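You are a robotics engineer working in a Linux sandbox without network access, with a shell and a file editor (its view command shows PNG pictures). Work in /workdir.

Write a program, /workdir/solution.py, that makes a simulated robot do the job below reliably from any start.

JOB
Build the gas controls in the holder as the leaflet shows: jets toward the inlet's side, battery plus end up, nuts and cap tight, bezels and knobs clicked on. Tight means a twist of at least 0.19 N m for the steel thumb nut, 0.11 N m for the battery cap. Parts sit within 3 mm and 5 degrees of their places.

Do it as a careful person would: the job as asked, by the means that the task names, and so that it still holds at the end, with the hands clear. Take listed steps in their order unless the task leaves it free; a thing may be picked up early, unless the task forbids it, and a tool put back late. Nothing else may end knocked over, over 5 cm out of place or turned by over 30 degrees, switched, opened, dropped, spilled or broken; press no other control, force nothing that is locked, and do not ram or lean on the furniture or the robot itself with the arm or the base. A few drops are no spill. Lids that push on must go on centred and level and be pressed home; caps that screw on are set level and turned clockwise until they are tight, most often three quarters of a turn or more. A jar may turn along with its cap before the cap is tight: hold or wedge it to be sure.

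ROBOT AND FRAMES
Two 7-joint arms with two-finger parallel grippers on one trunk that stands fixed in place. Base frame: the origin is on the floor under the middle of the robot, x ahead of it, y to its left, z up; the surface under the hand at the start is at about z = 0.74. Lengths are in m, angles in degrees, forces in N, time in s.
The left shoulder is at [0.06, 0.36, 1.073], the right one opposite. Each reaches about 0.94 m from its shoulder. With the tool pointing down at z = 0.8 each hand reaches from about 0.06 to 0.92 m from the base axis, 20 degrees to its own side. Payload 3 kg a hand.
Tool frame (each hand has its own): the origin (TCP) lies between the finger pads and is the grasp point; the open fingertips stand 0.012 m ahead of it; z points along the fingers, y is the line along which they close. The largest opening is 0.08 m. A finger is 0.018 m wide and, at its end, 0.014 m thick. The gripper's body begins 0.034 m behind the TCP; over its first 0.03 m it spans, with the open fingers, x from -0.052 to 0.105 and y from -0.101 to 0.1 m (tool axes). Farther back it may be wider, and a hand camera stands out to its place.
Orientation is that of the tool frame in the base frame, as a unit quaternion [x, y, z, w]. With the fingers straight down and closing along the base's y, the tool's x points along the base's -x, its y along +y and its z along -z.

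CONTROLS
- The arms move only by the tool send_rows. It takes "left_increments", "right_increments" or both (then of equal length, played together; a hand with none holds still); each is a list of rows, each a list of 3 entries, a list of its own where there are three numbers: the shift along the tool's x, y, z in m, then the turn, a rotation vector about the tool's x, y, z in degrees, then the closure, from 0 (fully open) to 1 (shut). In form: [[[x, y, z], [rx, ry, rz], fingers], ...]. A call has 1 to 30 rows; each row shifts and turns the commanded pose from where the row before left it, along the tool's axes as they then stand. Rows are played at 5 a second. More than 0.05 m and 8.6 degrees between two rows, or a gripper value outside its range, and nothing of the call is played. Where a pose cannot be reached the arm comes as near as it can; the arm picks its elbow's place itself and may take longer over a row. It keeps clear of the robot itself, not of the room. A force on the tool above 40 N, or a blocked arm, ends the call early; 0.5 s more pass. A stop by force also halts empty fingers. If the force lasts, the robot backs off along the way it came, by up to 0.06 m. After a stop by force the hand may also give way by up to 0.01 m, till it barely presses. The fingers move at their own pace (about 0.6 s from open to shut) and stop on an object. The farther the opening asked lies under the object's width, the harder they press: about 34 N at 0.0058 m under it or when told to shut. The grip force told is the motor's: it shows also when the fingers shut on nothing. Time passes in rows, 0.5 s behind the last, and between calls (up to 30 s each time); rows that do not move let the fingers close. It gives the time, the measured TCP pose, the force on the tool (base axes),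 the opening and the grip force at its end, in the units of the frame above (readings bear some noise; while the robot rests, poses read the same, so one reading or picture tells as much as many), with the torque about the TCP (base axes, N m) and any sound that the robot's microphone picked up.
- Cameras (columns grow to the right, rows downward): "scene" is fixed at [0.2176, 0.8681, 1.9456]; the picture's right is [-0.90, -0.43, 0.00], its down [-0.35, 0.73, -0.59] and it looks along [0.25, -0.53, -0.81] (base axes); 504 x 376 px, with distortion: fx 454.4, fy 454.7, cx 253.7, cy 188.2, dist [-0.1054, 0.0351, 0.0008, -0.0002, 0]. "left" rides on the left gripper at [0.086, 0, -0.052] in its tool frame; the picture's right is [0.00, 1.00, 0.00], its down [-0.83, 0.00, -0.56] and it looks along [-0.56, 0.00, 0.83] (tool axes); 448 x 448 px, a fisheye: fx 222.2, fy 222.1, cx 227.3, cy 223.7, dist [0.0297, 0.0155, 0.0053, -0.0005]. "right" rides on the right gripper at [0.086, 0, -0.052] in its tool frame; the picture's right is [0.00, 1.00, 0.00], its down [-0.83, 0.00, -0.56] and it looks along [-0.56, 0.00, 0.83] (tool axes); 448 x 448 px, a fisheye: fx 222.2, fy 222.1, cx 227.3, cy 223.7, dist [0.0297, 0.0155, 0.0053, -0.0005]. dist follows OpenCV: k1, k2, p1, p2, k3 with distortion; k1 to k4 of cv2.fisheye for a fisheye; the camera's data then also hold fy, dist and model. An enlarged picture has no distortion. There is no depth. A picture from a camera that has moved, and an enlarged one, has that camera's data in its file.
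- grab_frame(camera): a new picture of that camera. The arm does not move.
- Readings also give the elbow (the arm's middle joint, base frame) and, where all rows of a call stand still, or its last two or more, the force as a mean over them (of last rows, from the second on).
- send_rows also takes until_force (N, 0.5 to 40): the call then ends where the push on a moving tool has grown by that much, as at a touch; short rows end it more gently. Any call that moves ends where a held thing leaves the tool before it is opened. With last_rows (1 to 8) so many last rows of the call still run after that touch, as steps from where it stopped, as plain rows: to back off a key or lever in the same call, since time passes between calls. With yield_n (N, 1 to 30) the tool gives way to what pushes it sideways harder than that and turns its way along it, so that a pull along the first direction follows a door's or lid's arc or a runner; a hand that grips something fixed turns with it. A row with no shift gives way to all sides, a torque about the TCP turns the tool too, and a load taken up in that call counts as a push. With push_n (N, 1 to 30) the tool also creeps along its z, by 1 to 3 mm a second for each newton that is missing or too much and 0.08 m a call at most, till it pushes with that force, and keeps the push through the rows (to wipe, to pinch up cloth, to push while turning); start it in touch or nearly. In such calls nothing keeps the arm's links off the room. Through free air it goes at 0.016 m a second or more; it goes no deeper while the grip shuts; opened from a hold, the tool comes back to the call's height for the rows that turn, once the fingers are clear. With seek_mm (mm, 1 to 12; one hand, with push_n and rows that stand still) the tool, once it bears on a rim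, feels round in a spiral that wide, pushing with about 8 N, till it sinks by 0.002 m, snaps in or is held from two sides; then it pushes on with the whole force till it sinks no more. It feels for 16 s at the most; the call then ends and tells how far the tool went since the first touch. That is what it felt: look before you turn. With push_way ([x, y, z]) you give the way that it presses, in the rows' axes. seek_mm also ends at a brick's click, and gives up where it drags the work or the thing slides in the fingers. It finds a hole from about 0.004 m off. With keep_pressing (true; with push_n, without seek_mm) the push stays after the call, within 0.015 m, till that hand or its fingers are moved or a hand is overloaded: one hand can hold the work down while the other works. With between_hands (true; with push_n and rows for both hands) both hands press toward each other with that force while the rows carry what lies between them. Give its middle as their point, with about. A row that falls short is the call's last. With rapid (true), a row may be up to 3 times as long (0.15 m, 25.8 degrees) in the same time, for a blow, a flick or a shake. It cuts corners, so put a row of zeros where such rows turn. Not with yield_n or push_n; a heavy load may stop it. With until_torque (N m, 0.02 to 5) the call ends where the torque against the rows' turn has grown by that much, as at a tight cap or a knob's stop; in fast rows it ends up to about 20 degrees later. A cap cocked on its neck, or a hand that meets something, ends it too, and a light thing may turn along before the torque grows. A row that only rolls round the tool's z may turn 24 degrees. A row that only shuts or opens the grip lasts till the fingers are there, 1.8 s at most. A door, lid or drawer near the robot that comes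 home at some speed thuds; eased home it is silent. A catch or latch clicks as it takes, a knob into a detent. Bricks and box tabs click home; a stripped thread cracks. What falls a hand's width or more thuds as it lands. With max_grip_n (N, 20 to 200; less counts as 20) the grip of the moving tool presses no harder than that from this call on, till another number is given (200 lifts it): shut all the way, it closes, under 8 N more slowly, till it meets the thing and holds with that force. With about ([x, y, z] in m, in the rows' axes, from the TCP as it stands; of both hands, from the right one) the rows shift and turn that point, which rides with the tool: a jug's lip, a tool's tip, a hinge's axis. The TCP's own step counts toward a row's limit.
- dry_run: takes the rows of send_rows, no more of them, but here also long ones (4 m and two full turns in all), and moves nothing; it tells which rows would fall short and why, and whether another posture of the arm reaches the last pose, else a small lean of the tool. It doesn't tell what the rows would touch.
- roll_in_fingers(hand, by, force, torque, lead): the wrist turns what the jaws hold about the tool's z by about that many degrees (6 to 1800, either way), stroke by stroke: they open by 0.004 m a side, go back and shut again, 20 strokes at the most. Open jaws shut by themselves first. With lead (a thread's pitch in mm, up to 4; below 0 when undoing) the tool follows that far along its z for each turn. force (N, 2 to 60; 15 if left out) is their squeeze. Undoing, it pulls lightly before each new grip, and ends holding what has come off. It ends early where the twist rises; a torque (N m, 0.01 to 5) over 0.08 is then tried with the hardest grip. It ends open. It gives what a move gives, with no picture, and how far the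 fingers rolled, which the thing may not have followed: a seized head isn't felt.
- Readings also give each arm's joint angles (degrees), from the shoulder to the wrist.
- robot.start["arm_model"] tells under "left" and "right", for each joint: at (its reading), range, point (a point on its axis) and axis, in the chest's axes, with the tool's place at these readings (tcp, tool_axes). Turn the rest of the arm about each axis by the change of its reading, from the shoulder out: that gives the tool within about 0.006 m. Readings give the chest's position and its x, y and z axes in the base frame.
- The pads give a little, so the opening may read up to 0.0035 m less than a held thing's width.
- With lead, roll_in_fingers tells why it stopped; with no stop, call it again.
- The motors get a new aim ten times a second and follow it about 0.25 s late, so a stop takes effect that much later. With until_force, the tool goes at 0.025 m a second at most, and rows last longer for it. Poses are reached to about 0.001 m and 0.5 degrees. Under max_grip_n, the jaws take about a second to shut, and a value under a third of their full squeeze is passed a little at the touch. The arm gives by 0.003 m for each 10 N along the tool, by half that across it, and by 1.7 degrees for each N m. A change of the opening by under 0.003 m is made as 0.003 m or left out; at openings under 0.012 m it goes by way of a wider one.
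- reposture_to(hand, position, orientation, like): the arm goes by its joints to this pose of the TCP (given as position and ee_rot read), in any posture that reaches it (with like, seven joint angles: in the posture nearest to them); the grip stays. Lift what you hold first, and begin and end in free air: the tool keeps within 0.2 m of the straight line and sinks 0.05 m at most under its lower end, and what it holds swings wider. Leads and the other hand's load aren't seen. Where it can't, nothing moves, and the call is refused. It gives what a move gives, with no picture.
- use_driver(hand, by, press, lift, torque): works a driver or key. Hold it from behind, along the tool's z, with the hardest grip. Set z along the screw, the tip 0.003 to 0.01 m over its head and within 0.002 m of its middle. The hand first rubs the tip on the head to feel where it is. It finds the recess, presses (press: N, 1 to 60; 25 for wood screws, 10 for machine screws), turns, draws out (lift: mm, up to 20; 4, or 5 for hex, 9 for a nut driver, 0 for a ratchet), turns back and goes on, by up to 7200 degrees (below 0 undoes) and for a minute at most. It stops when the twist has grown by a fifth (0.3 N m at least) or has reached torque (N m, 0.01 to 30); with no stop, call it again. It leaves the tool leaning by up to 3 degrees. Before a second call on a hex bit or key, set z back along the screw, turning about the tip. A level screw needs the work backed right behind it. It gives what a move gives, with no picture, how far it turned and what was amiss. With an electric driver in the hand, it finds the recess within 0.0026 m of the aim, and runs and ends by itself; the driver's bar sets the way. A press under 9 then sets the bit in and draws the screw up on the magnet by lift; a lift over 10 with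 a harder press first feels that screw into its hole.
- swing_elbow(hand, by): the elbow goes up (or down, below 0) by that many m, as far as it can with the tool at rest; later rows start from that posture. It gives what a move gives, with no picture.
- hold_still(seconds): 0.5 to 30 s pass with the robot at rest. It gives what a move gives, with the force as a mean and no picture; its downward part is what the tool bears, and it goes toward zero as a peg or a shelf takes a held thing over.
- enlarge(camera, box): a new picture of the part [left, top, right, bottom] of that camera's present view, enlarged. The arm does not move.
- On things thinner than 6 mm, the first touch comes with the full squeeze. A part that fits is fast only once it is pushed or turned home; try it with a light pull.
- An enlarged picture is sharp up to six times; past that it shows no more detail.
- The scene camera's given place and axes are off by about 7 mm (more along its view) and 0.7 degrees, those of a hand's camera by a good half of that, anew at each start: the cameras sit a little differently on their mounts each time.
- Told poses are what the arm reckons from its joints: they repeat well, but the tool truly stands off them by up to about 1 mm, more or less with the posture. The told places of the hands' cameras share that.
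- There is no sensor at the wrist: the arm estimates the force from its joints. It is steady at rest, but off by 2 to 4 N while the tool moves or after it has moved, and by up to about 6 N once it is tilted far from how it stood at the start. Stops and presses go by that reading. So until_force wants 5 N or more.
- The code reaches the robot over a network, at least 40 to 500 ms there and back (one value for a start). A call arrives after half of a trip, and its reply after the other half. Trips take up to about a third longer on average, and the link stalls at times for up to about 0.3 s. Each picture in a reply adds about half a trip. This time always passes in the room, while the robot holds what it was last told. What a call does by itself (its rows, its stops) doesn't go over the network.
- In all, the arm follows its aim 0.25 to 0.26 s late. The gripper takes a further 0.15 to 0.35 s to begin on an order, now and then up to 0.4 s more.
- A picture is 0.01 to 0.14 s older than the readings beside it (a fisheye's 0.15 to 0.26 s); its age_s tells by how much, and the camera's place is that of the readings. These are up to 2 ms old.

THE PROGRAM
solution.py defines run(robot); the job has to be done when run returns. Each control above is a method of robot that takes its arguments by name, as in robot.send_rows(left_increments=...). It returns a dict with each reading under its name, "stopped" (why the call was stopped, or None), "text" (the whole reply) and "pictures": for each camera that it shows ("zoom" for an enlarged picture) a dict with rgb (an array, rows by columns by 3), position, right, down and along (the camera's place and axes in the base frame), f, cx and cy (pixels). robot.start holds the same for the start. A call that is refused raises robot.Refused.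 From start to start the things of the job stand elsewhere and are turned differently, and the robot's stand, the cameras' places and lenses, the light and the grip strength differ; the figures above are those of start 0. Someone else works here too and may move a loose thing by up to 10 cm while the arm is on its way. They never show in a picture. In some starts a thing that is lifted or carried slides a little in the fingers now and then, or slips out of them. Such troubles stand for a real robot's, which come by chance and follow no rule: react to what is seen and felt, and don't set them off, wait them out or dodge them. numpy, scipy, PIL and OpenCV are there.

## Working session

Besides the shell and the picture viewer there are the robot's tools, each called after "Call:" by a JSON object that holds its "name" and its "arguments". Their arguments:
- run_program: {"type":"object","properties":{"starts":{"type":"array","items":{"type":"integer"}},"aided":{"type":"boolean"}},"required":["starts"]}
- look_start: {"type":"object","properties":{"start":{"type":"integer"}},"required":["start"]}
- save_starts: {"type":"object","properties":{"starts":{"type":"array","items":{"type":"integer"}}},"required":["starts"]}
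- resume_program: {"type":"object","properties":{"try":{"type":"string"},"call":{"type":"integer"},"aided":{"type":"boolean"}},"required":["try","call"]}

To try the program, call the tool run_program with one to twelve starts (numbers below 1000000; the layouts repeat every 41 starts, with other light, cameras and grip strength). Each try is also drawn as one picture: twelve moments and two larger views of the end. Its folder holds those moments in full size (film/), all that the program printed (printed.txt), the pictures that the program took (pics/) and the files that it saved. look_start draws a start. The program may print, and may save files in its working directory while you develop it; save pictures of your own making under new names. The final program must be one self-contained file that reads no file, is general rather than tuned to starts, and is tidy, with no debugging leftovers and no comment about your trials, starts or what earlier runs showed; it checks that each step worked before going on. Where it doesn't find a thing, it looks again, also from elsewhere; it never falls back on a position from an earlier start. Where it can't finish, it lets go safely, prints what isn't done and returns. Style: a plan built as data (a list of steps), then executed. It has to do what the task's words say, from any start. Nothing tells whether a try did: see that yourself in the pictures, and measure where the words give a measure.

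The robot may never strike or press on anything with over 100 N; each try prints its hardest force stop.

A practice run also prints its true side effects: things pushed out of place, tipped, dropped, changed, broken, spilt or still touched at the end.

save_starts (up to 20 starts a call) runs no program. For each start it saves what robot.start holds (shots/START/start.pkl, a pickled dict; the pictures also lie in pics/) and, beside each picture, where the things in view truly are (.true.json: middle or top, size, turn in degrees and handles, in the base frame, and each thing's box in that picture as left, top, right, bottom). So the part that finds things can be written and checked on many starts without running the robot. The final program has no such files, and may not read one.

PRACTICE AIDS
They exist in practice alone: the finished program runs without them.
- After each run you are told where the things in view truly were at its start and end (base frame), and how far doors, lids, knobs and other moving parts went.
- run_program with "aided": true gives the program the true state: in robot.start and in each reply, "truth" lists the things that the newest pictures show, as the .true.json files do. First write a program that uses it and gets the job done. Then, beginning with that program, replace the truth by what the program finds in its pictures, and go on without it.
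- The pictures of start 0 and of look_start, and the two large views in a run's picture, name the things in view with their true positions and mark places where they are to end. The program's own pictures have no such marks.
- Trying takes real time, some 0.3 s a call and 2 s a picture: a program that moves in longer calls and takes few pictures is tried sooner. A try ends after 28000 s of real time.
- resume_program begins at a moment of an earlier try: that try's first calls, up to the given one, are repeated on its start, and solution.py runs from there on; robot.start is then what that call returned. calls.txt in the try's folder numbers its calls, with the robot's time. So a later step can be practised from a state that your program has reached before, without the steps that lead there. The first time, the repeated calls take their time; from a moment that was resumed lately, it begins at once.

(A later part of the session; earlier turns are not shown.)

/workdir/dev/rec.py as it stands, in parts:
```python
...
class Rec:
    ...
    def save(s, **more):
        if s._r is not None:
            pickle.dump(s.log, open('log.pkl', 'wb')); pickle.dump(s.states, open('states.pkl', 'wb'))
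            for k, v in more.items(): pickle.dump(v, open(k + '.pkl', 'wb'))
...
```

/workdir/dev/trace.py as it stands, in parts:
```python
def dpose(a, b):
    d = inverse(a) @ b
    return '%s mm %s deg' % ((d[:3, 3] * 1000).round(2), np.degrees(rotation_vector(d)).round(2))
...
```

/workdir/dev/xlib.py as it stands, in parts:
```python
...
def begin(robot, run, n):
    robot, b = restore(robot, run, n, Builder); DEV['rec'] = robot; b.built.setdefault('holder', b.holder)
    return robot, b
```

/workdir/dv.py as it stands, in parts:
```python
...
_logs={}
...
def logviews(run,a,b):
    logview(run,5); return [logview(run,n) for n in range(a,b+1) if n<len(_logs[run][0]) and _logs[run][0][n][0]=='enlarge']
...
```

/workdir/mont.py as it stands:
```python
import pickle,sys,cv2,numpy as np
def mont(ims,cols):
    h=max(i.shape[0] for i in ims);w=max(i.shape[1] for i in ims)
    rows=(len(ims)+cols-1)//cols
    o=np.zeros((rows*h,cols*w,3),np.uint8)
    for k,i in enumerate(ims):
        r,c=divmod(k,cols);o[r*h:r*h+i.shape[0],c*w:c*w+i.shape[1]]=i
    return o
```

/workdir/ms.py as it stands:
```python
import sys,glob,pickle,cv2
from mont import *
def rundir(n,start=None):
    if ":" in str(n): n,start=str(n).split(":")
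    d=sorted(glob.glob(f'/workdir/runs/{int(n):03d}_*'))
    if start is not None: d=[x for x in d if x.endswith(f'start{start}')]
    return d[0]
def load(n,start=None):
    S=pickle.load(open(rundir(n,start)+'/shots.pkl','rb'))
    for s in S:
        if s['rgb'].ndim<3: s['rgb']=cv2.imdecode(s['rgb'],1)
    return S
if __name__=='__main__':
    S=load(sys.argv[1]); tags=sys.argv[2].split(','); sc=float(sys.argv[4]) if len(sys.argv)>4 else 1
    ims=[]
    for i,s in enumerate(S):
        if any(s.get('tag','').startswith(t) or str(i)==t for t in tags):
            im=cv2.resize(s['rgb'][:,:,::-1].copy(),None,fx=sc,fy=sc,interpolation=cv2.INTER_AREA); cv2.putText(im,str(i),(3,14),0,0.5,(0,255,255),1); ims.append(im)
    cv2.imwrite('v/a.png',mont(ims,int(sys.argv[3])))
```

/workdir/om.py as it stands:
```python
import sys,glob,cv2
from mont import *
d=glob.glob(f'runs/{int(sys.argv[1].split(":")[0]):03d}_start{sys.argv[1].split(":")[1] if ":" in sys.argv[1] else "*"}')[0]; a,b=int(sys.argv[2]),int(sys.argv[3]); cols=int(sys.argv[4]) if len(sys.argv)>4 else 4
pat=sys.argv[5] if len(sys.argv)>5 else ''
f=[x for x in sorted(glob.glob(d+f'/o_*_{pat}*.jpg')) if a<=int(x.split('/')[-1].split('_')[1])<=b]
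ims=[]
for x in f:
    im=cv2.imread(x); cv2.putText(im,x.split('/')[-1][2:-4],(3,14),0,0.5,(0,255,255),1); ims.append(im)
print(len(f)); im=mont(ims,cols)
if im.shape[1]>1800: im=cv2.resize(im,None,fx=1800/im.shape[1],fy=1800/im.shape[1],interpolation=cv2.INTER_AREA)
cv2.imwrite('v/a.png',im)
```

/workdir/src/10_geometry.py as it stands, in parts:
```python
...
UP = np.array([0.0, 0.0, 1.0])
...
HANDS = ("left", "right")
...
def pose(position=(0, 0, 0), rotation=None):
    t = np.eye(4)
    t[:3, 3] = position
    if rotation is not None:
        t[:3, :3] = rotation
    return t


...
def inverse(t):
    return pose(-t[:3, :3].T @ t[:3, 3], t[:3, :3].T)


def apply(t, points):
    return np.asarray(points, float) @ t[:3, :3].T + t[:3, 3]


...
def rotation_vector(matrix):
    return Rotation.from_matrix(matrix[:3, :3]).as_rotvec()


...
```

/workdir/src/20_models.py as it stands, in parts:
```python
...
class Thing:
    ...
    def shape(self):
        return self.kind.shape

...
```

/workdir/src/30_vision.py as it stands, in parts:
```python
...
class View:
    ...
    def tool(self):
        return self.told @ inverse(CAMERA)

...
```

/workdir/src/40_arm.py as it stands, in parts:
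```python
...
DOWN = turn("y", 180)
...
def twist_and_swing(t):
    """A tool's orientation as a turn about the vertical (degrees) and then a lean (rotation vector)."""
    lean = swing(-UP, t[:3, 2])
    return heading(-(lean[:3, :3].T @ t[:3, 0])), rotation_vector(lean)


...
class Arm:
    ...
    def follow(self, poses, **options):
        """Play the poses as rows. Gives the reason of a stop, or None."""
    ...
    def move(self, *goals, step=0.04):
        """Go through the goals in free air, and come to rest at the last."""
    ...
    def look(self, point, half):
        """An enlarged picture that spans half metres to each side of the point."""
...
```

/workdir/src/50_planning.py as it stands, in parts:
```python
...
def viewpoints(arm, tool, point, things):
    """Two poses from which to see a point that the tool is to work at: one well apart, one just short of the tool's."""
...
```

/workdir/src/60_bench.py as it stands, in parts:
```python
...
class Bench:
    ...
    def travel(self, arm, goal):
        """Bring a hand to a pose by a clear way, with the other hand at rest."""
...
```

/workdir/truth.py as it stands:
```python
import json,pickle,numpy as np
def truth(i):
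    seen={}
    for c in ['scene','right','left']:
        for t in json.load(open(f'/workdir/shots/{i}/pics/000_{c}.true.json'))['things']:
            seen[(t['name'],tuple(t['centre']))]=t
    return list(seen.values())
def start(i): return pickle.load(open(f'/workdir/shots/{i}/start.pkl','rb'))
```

```bash
cd /workdir && cut -c1-150 runs/013_start20/printed.txt | head -52
```

```text
== manifold right cost 1.9 [ 0.   0.  16.5] yaw 90
186 aim manifold [ 0.03 -0.1  -0.01] mm [0.   0.   0.03] deg 0.5358077012578453
190 measure manifold [0.7344 0.0772 0.7738] tilt 0.5 sup 0.51 like 0.98 [0.27 0.26 0.08] mm [-0.48  0.13 -0.54] deg
194 grasp right err [ 0.31 -0.    0.03] mm [-0.01 -0.16 -0.12] deg
196 load gap 20.0 sup 0.69 d [-0.67  0.07 -0.34] [0.   0.22 0.08]
199 load gap 20.0 sup 0.80 d [-0.15 -0.02  0.15] [ 0.    0.02 -0.02]
203 entry at [ 0.28 -0.03 17.56] F [ 0.   0.  -0.6] T [0.04 0.03 0.17] gap 0.02 []
204 p7 at [-0.62 -0.23  0.06] F [-0.3 -0.4 -1.1] T [-0.1   0.01  0.17] gap 0.02 ['stopped in row 15 (right hand): the force on the tool change']
205 p15 at [-0.62 -0.23  0.06] F [-0.3 -1.1 -2. ] T [ 0.15 -0.03  0.11] gap 0.02 ['stopped in row 6 (right hand): the force on the tool changed']
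206 load gap 20.0 sup 0.75 d [ 0.1   0.02 -0.07] [ 0.   -0.04 -0.06]
212 measure manifold [0.6524 0.085  0.8015] tilt 0.2 sup 0.63 like 0.99 [0.49 1.35 0.2 ] mm [ 0.05  0.03 -0.02] deg
off target True [0.85 0.68 0.33] mm [ 0.  -0.  -0.1] deg
MARK 212
== valve 0 left cost 0.2 [ 0.8  0.  42. ] yaw 0
217 aim valve 0 [-1.02 -2.61 -0.18] mm [0. 0. 0.] deg 0.8155494931037123
222 measure valve [0.8351 0.55   0.7783] tilt 0.1 sup 0.60 like 0.94 [ 0.11 -0.44 -0.4 ] mm [-0.08  0.03  0.08] deg
226 grasp left err [-0.07 -0.76 -0.09] mm [ 0.14 -0.08  0.03] deg
228 load gap 6.1 sup 0.65 d [ 0.12 -0.14 -0.49] [-0.    0.35 -0.12]
231 load gap 6.1 sup 0.69 d [ 0.38 -0.03 -0.76] [ 0.   -0.05 -0.4 ]
235 entry at [ 0.07  0.76 15.59] F [-0.9  0.9 -0.4] T [ 0.02 -0.07  0.05] gap 0.0061 []
236 p7 at [ 0.77  0.66 -0.91] F [-0.8  2.   0.9] T [-0.16 -0.07  0.14] gap 0.0061 ['stopped in row 14 (left hand): the force on the tool changed']
237 p15 at [ 0.87  0.36 -1.01] F [-0.2  2.1  1. ] T [-0.17  0.01  0.14] gap 0.0061 ['stopped in row 7 (left hand): the force on the tool changed ']
238 load gap 6.1 sup 0.67 d [ 0.24 -0.08 -0.6 ] [ 0.    0.19 -0.27]
244 measure valve [0.6505 0.1916 0.8109] tilt 0.2 sup 0.68 like 0.97 [-0.08 -0.55  0.36] mm [-0.33 -0.11  0.17] deg
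off target True [-0.52  0.43 -0.57] mm [-0.    0.    0.39] deg
MARK 244
== valve 1 left cost 0.7 [ 0.8  0.  42. ] yaw 0
248 aim valve 1 [-0.02  0.65 -1.23] mm [0. 0. 0.] deg 0.776991238298772
252 measure valve [0.5427 0.1838 0.7786] tilt 0.1 sup 0.65 like 0.94 [-0.11  0.04 -0.63] mm [0.15 0.25 0.23] deg
256 grasp left err [ 0.3   0.2  -0.25] mm [ 0.47 -0.14 -0.11] deg
258 load gap 6.1 sup 0.63 d [ 0.87 -0.25 -0.14] [-0.01 -0.18  0.39]
261 load gap 6.1 sup 0.71 d [ 0.87 -0.09 -0.12] [ 0.   -0.08 -0.3 ]
265 entry at [ 0.05  0.34 15.46] F [-0.9  0.7 -1.1] T [0.   0.01 0.14] gap 0.0061 []
266 p7 at [0.15 0.24 0.96] F [0.  0.3 0.1] T [0.1  0.15 0.2 ] gap 0.0061 ['stopped in row 14 (left hand): the force on the tool changed']
267 p15 at [0.35 0.14 0.96] F [0.4 0.8 0.5] T [0.   0.08 0.22] gap 0.0061 ['stopped in row 7 (left hand): the force on the tool changed ']
268 load gap 6.1 sup 0.66 d [ 0.74 -0.23  0.09] [-0.01  0.33  0.37]
274 measure valve [0.6501 0.1106 0.8112] tilt 0.3 sup 0.71 like 0.97 [ 0.35 -0.96 -0.01] mm [-0.39  0.35  0.1 ] deg
off target True [ 0.46 -0.43  0.98] mm [-0.    0.    0.23] deg
MARK 274
== valve 2 left cost 1.0 [ 0.8  0.  42. ] yaw 0
278 aim valve 2 [ 0.23 -0.19  1.63] mm [0. 0. 0.] deg 0.7290000409564307
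282 measure valve [0.7645 0.4266 0.7921] tilt 0.1 sup 0.65 like 0.93 [ 0.23  0.19 -0.64] mm [0.15 0.26 0.7 ] deg
286 grasp left err [-0.55  0.11 -0.31] mm [-0.3   0.37 -0.16] deg
288 load gap 6.1 sup 0.64 d [ 0.36 -0.1  -0.17] [ 0.   -0.55 -0.16]
291 load gap 6.1 sup 0.71 d [ 0.48 -0.06 -0.33] [ 0.   -0.73 -0.44]
295 entry at [ 0.35  0.07 15.67] F [0.4 0.8 0.1] T [0.05 0.09 0.14] gap 0.0061 []
296 p7 at [ 0.25  0.07 -0.83] F [0.  1.1 0.8] T [-0.04 -0.01  0.07] gap 0.0061 ['stopped in row 14 (left hand): the force on the tool changed']
297 p15 at [ 0.75  0.07 -0.93] F [-0.1  1.5  1. ] T [-0.04 -0.02  0.05] gap 0.0061 ['stopped in row 7 (left hand): the force on the tool changed ']
298 load gap 6.1 sup 0.69 d [ 0.6  -0.15 -0.1 ] [-0.    0.05  0.  ]
304 measure valve [0.6501 0.0306 0.811 ] tilt 0.2 sup 0.69 like 0.98 [ 0.32 -1.04 -0.  ] mm [-0.38 -0.09 -0.02] deg
off target True [ 0.17 -0.08 -0.91] mm [-0.    0.    0.07] deg
MARK 304
```

```bash
cd /workdir && cat > dev/g4.py <<'EOF'
from dv import *
run='013_start20'; vs=logviews(run,178,366); log=_logs[run][0]
for v in vs[:34]:
    n,k,r=log[v.n-1]; h=v.hand
    if n=='enlarge': continue
    rows=k.get(h+'_increments',[])
    sp=[round(np.linalg.norm(x[0])*1000) for x in rows[-3:]]
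    print(v.n,n,sp,((v.tool[:3,3]-r[h+'_position'])*1000).round(2),'dt %.2f'%(log[v.n][2]['t']-r['t']),log[v.n][2]['pictures']['zoom'].get('age_s'))
print(log[vs[0].n][2]['text'], log[vs[0].n][2].keys())
EOF
./py dev/g4.py; ./py om.py 13 213 366 6 a
```

```text
10Traceback (most recent call last):
  File "/workdir/dev/g4.py", line 2, in <module>
    run='013_start20'; vs=logviews(run,178,366); log=_logs[run][0]
                                                     ^^^^^
NameError: name '_logs' is not defined
```

View /workdir/v/a.png

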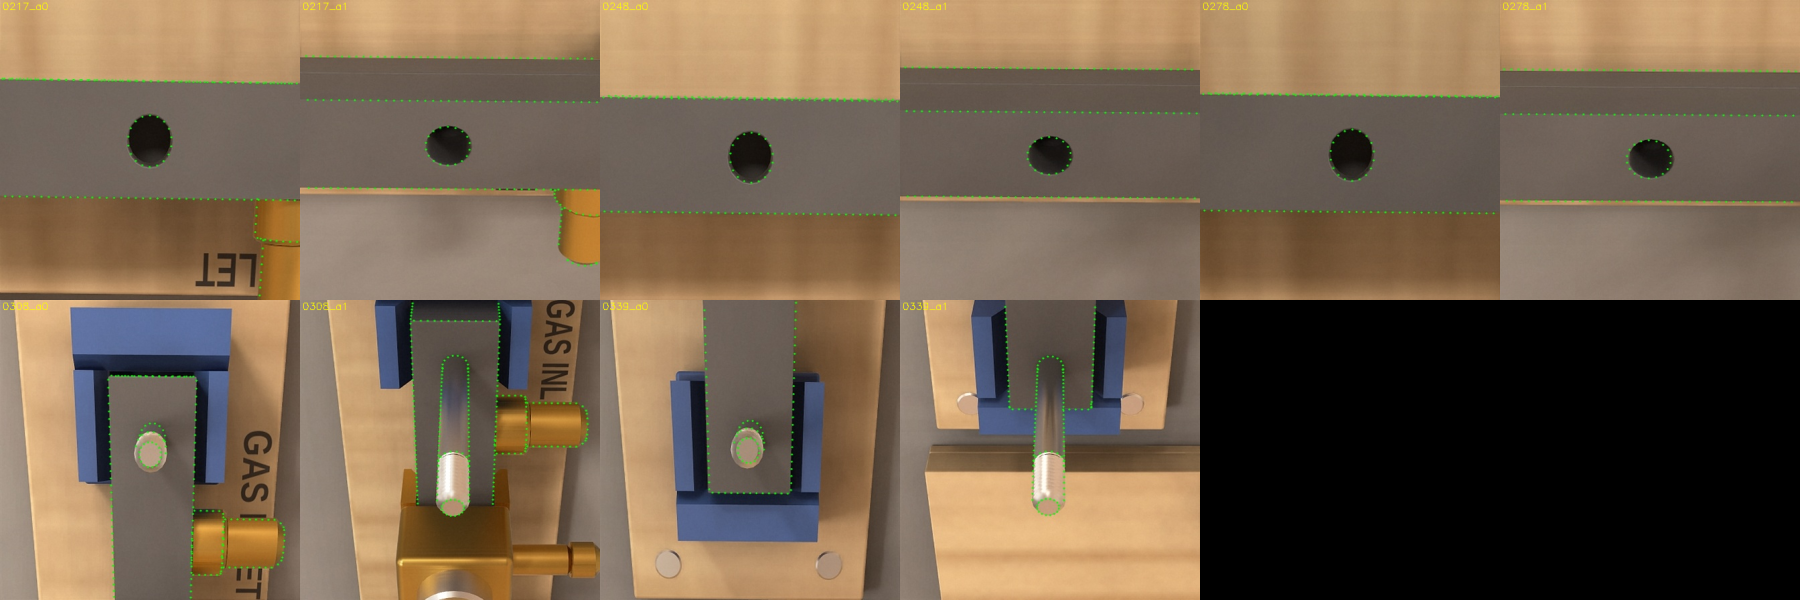

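```bash
cd /workdir && sed -i 's/_logs/LOGS/g' dv.py dev/g4.py && ./py dev/g4.py
```

```text
Traceback (most recent call last):
  File "/workdir/dev/g4.py", line 8, in <module>
    print(v.n,n,sp,((v.tool[:3,3]-r[h+'_position'])*1000).round(2),'dt %.2f'%(log[v.n][2]['t']-r['t']),log[v.n][2]['pictures']['zoom'].get('age_s'))
                                                                              ~~~~~~~~~~~^^^^^
KeyError: 't'
```

```bash
cd /workdir && sed -i "s/,'dt %.2f'%(log\[v.n\]\[2\]\['t'\]-r\['t'\])//" dev/g4.py && ./py dev/g4.py
```

```text
180 send_rows [40, 0, 0] [ 0.77 -0.44 -0.22] 0.184
182 send_rows [2, 0, 0] [ 0.76 -0.62 -0.12] 0.17
184 send_rows [30, 0, 0] [ 0.8  -0.68  0.01] 0.199
186 send_rows [32, 0, 0] [ 0.76 -0.58 -0.26] 0.174
188 send_rows [20, 0, 0] [ 0.5  -0.53 -0.08] 0.173
190 send_rows [33, 33, 0] [ 0.67 -0.63 -0.08] 0.199
196 send_rows [0, 0, 0] [ 0.7  -0.89 -0.07] 0.181
199 send_rows [28, 31, 0] [ 0.91 -0.32  0.23] 0.19
206 send_rows [2, 1, 2] [ 0.76 -0.33 -0.22] 0.178
210 send_rows [1, 0] [ 0.81 -0.59  0.06] 0.174
212 send_rows [34, 34, 0] [ 1.04 -0.5   0.33] 0.17
215 send_rows [39, 0, 0] [-0.55 -0.32  0.02] 0.189
217 send_rows [34, 34, 0] [-0.33 -0.19  0.35] 0.189
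220 send_rows [3, 0] [-0.56 -0.24  0.17] 0.214
222 send_rows [33, 33, 0] [-0.18 -0.23  0.25] 0.196
228 send_rows [0, 0, 0] [-0.26  0.09  0.19] 0.211
231 send_rows [36, 36, 0] [-0.14 -0.32 -0.17] 0.214
238 send_rows [2, 2, 2] [-0.41 -0.21  0.35] 0.192
242 send_rows [1, 0] [-0.62 -0.28  0.34] 0.192
244 send_rows [34, 34, 0] [-0.05 -0.17  0.08] 0.202
246 send_rows [27, 27, 0] [-0.21 -0.38  0.95] 0.192
248 send_rows [34, 34, 0] [-0.51 -0.26  0.06] 0.192
250 send_rows [8, 0, 0] [-0.42 -0.2   0.32] 0.208
252 send_rows [34, 34, 0] [-0.64 -0.5   0.03] 0.208
258 send_rows [0, 0, 0] [-0.31 -0.1   0.12] 0.212
261 send_rows [8, 27, 0] [0.01 0.16 0.16] 0.186
268 send_rows [2, 1, 2] [-0.14 -0.42  0.37] 0.212
272 send_rows [1, 0] [-0.5  -0.49 -0.06] 0.218
274 send_rows [34, 34, 0] [-0.31 -0.3   0.11] 0.194
276 send_rows [27, 27, 0] [-0.28 -0.   -0.13] 0.216
278 send_rows [34, 34, 0] [ 0.03 -0.21  0.28] 0.193
280 send_rows [21, 0, 0] [-0.24 -0.   -0.04] 0.198
282 send_rows [34, 34, 0] [-0.21 -0.33  0.46] 0.198
288 send_rows [0, 0, 0] [-0.09 -0.22  0.06] 0.192
6.58 times; it has an f, cx and cy of its own dict_keys(['stopped', 'text', '6.58 times; it has an f, cx and cy of its own', 'pictures'])
```

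```bash
cd /workdir && cat > dev/g5.py <<'EOF'
from dv import *
for run,hi in (('013_start20',366),('009_start0',145)):
  vs=logviews(run,1,hi); log=LOGS[run][0]
  for h in HANDS:
    D=[]
    for v in vs:
        n,k,r=log[v.n-1]
        if n=='enlarge' or v.hand!=h: continue
        m=pose(r[h+'_position'],Rotation.from_quat(r[h+'_ee_rot']).as_matrix())
        D.append([v.n,r['t'],twist_and_swing(m)[0],*((v.tool[:3,3]-m[:3,3])*1000),*np.degrees(rotation_vector(v.tool@inverse(m)))])
    D=np.array(D); print(run,h,len(D),'mean',D[:,3:].mean(0).round(2),'sd',D[:,3:].std(0).round(2))
    for a in np.array_split(D,4): print('    t',a[0,1],a[:,3:].mean(0).round(2),a[:,3:].std(0).round(2))
    # regress on yaw
    y=np.radians(D[:,2]); A=np.c_[np.ones(len(D)),np.cos(y),np.sin(y)]; c=np.linalg.lstsq(A,D[:,3:],rcond=None)[0]; print(c.round(2),(D[:,3:]-A@c).std(0).round(2))
EOF
./py dev/g5.py
cat > dev/x3.py <<'EOF'
def run(robot):
    robot, b = begin(robot, '013_start20', 366)
    try:
        arm = b.arms[0]; m = b.built['manifold']; p = apply(m.at, (-0.16, 0, 0.06))
        tool = pose(p + 0.03 * UP) @ DOWN
        far, near = viewpoints(arm, tool, p, b.things)
        b.travel(arm, far)
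        for stop in (near, far, near, far):
            arm.move(stop)
            v0 = arm.look(p, 0.02)
            for k in range(2):
                v = arm.look(p, 0.02)
                g = [cv2.cvtColor(x.rgb, cv2.COLOR_RGB2GRAY).astype(np.float32) for x in (v0, v)]
                sh = cv2.phaseCorrelate(g[0], g[1], cv2.createHanningWindow(g[0].shape[::-1], cv2.CV_32F))[0]
                print('told', dpose(v0.tool, v.tool), 'image shift mm', np.array(sh) / v.f * np.linalg.norm(v.eye - p) * 1000)
                arm.follow([arm.aim] * 3)
    except Exception: traceback.print_exc()
    robot.save()
EOF
./build dev/rec.py dev/trace.py dev/xlib.py dev/x3.py
```

```text
013_start20 left 72 mean [-0.3  -0.22  0.16 -0.02 -0.03 -0.05] sd [0.17 0.16 0.21 0.05 0.05 0.05]
    t 9.1 [-0.26 -0.19  0.13 -0.02 -0.02 -0.03] [0.12 0.16 0.25 0.04 0.05 0.04]
    t 185.6 [-0.33 -0.21  0.17 -0.02 -0.02 -0.05] [0.19 0.13 0.14 0.05 0.04 0.05]
    t 428.8 [-0.24 -0.21  0.22 -0.01 -0.05 -0.05] [0.2  0.17 0.24 0.04 0.06 0.04]
    t 521.6 [-0.36 -0.25  0.13 -0.03 -0.03 -0.05] [0.11 0.15 0.16 0.05 0.05 0.07]
[[-0.25 -0.16  0.17  0.   -0.04 -0.03]
 [-0.04 -0.05 -0.   -0.03  0.02 -0.03]
 [ 0.08  0.09  0.03  0.02 -0.01  0.01]] [0.17 0.15 0.21 0.05 0.05 0.05]
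013_start20 right 31 mean [ 0.76 -0.56 -0.03  0.01 -0.   -0.03] sd [0.23 0.17 0.18 0.04 0.05 0.05]
    t 57.2 [ 0.85 -0.46 -0.05 -0.    0.   -0.05] [0.3  0.11 0.12 0.05 0.04 0.04]
    t 124.7 [ 0.71 -0.61 -0.02  0.01  0.01 -0.  ] [0.24 0.18 0.25 0.05 0.03 0.04]
    t 252.7 [ 0.73 -0.61 -0.07 -0.01  0.02 -0.04] [0.13 0.14 0.12 0.04 0.02 0.06]
    t 342.5 [ 0.77 -0.54  0.02  0.02 -0.05 -0.03] [0.16 0.18 0.18 0.04 0.05 0.04]
[[ 0.85 -0.59  0.    0.01 -0.01 -0.03]
 [-0.15  0.02 -0.05 -0.01  0.02 -0.  ]
 [ 0.    0.1  -0.    0.02 -0.01 -0.  ]] [0.21 0.16 0.18 0.04 0.04 0.05]
009_start0 left 20 mean [-0.14  0.21  0.16  0.05 -0.09  0.06] sd [0.16 0.16 0.2  0.05 0.04 0.05]
    t 9.5 [-0.2   0.17  0.28  0.07 -0.07  0.04] [0.13 0.13 0.17 0.04 0.03 0.06]
    t 28.1 [-0.05  0.17  0.09 -0.01 -0.1   0.06] [0.15 0.19 0.22 0.02 0.03 0.04]
    t 100.6 [-0.14  0.3   0.09  0.05 -0.07  0.09] [0.17 0.14 0.23 0.04 0.06 0.04]
    t 163.7 [-0.18  0.19  0.19  0.07 -0.1   0.06] [0.14 0.15 0.11 0.05 0.03 0.03]
[[-0.15  0.09  0.09  0.02 -0.07  0.09]
 [-0.05  0.11  0.12  0.04 -0.02 -0.03]
 [-0.2  -0.2   0.06 -0.    0.02  0.02]] [0.12 0.14 0.19 0.05 0.04 0.04]
009_start0 right 20 mean [ 0.04 -0.63 -0.03  0.06 -0.09  0.06] sd [0.18 0.17 0.14 0.03 0.05 0.04]
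    t 53.8 [-0.04 -0.69 -0.    0.04 -0.11  0.06] [0.12 0.17 0.16 0.04 0.04 0.02]
    t 72.2 [ 0.02 -0.55 -0.11  0.07 -0.08  0.05] [0.13 0.17 0.1  0.04 0.05 0.04]
    t 126.6 [ 0.06 -0.68 -0.01  0.07 -0.09  0.08] [0.18 0.07 0.1  0.03 0.04 0.02]
    t 224.9 [ 0.13 -0.57  0.01  0.06 -0.07  0.05] [0.22 0.18 0.13 0.03 0.05 0.04]
[[ 0.01 -0.57 -0.11  0.07 -0.11  0.06]
 [ 0.04 -0.08  0.12 -0.02  0.03 -0.  ]
 [-0.07 -0.1   0.05  0.01  0.02 -0.01]] [0.17 0.16 0.12 0.03 0.04 0.03]
1666 solution.py
```

Call:
{"name": "resume_program", "arguments": {"try": "013_start20", "call": 366}}

```text
start 20: the program ran to its end; ended at 635 s after 26 calls; force stops 0; side effects: none; picture: runs/014_start20/film.png
truly, at the start (base frame, m): gas manifold middle [0.734, 0.078, 0.774], turned -94.0 degrees; control strip middle [0.837, 0.089, 0.762], turned -88.0 degrees; gas valve middle [0.765, 0.427, 0.793], turned 139.0 degrees; gas valve middle [0.544, 0.184, 0.779], turned 148.0 degrees; gas valve middle [0.836, 0.551, 0.779], turned -55.0 degrees; white spacer middle [0.73, 0.334, 0.772], turned -43.0 degrees; white spacer middle [0.584, 0.432, 0.758], turned 156.0 degrees; teal battery middle [0.528, -0.097, 0.765], turned -171.0 degrees; black bezel middle [0.723, -0.146, 0.761], turned 114.0 degrees; small silver knob middle [0.883, -0.252, 0.753], turned -42.0 degrees; black bezel middle [0.536, -0.318, 0.747], turned 154.0 degrees; small silver knob middle [0.628, 0.06, 0.765], turned -59.0 degrees; black bezel middle [0.677, -0.392, 0.747], turned -92.0 degrees; small silver knob middle [0.805, -0.201, 0.767], turned -142.0 degrees; steel thumb nut middle [0.829, 0.466, 0.747], turned 126.0 degrees; steel thumb nut middle [0.846, 0.335, 0.747], turned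 -16.0 degrees
truly, at the end (base frame, m): gas manifold middle [0.7, 0.082, 0.777], turned -93.0 degrees; control strip middle [0.837, 0.089, 0.762], turned -88.0 degrees; gas valve middle [0.701, 0.195, 0.768], turned -5.0 degrees; gas valve middle [0.673, 0.021, 0.791], turned -101.0 degrees; gas valve middle [0.639, 0.133, 0.764], turned 76.0 degrees; white spacer middle [0.64, 0.247, 0.785], turned -126.0 degrees; white spacer middle [0.64, -0.074, 0.785], turned 52.0 degrees; teal battery middle [0.528, -0.097, 0.765], turned -171.0 degrees; black bezel middle [0.723, -0.146, 0.761], turned 114.0 degrees; small silver knob middle [0.883, -0.252, 0.753], turned -42.0 degrees; black bezel middle [0.536, -0.318, 0.747], turned 154.0 degrees; small silver knob middle [0.491, 0.035, 0.753], turned -77.0 degrees; black bezel middle [0.677, -0.392, 0.747], turned -92.0 degrees; small silver knob middle [0.805, -0.201, 0.767], turned -142.0 degrees; steel thumb nut middle [0.829, 0.466, 0.747], turned 126.0 degrees; steel thumb nut middle [0.846, 0.335, 0.747], turned -16.0 degrees
told [-0.09 -0.   -0.08] mm [ 0.    0.01 -0.  ] deg image shift mm [-0.0463  0.425 ]
told [-0.18  0.01 -0.16] mm [-0.01  0.02 -0.  ] deg image shift mm [-0.0629  0.3686]
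told [0.08 0.02 0.17] mm [ 0.   -0.02 -0.01] deg image shift mm [ 0.0987 -0.4713]
told [0.07 0.01 0.16] mm [ 0.   -0.03 -0.01] deg image shift mm [ 0.0697 -0.3945]
told [ 0.02 -0.01  0.14] mm [-0.    0.03  0.01] deg image shift mm [0.084  0.0721]
told [ 0.03  0.1  -0.05] mm [-0.    0.03  0.  ] deg image shift mm [0.0422 0.0874]
told [0.08 0.   0.07] mm [-0.   -0.02  0.  ] deg image shift mm [ 0.0661 -0.2615]
told [ 0.07 -0.01  0.06] mm [ 0.01 -0.03  0.  ] deg image shift mm [ 0.1357 -0.3113]
```

View /workdir/runs/014_start20/film.png

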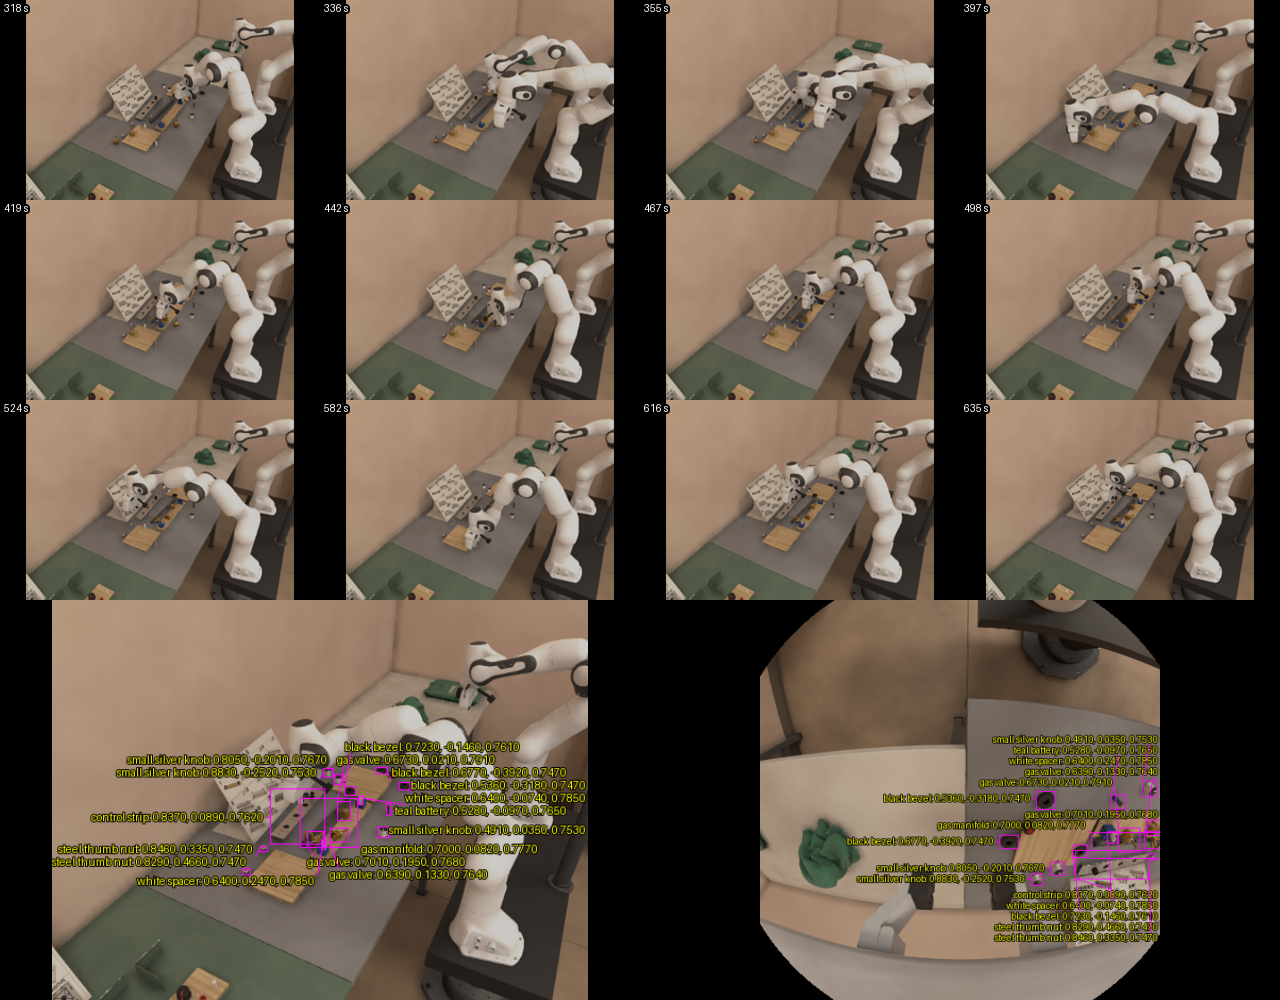

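```bash
cd /workdir && paste <(sed -n '150,215p' runs/013_start20/calls.txt) <(sed -n '150,215p' runs/014_start20/calls.txt) | awk 'NR%3==0'; ls runs/014_start20 runs/014_start20/film
```

```text
152 274.9 s send_rows	152 274.9 s send_rows
155 277.6 s enlarge	155 277.6 s enlarge
158 292.0 s send_rows	158 292.0 s send_rows
161 293.8 s enlarge	161 293.8 s enlarge
164 299.2 s send_rows	164 299.2 s send_rows
167 302.4 s enlarge	167 302.4 s enlarge
170 307.8 s enlarge	170 307.8 s enlarge
173 315.0 s send_rows	173 315.0 s send_rows
176 317.7 s send_rows	176 317.7 s send_rows
179 328.4 s send_rows	179 328.4 s send_rows
182 332.8 s enlarge	182 332.8 s enlarge
185 338.1 s send_rows	185 338.1 s send_rows
188 342.6 s enlarge	188 342.6 s enlarge
191 347.4 s send_rows	191 347.4 s send_rows
194 350.5 s send_rows	194 350.5 s send_rows
197 355.6 s send_rows	197 355.2 s send_rows
200 359.3 s send_rows	200 358.9 s send_rows
203 362.4 s send_rows	203 362.0 s send_rows
206 368.1 s enlarge	206 367.9 s enlarge
209 373.0 s send_rows	209 372.9 s send_rows
212 374.8 s enlarge	212 374.6 s enlarge
215 384.9 s enlarge	215 384.7 s enlarge
runs/014_start20:
calls.txt
film
film.png
log.pkl
pics
printed.txt
solution.py
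states.pkl

runs/014_start20/film:
00_318s.png
01_336s.png
02_355s.png
03_397s.png
04_419s.png
05_442s.png
06_467s.png
07_498s.png
08_524s.png
09_582s.png
10_616s.png
11_635s.png
```

```bash
cd /workdir; ./py om.py 13 312 335 4
```

```text
7
```

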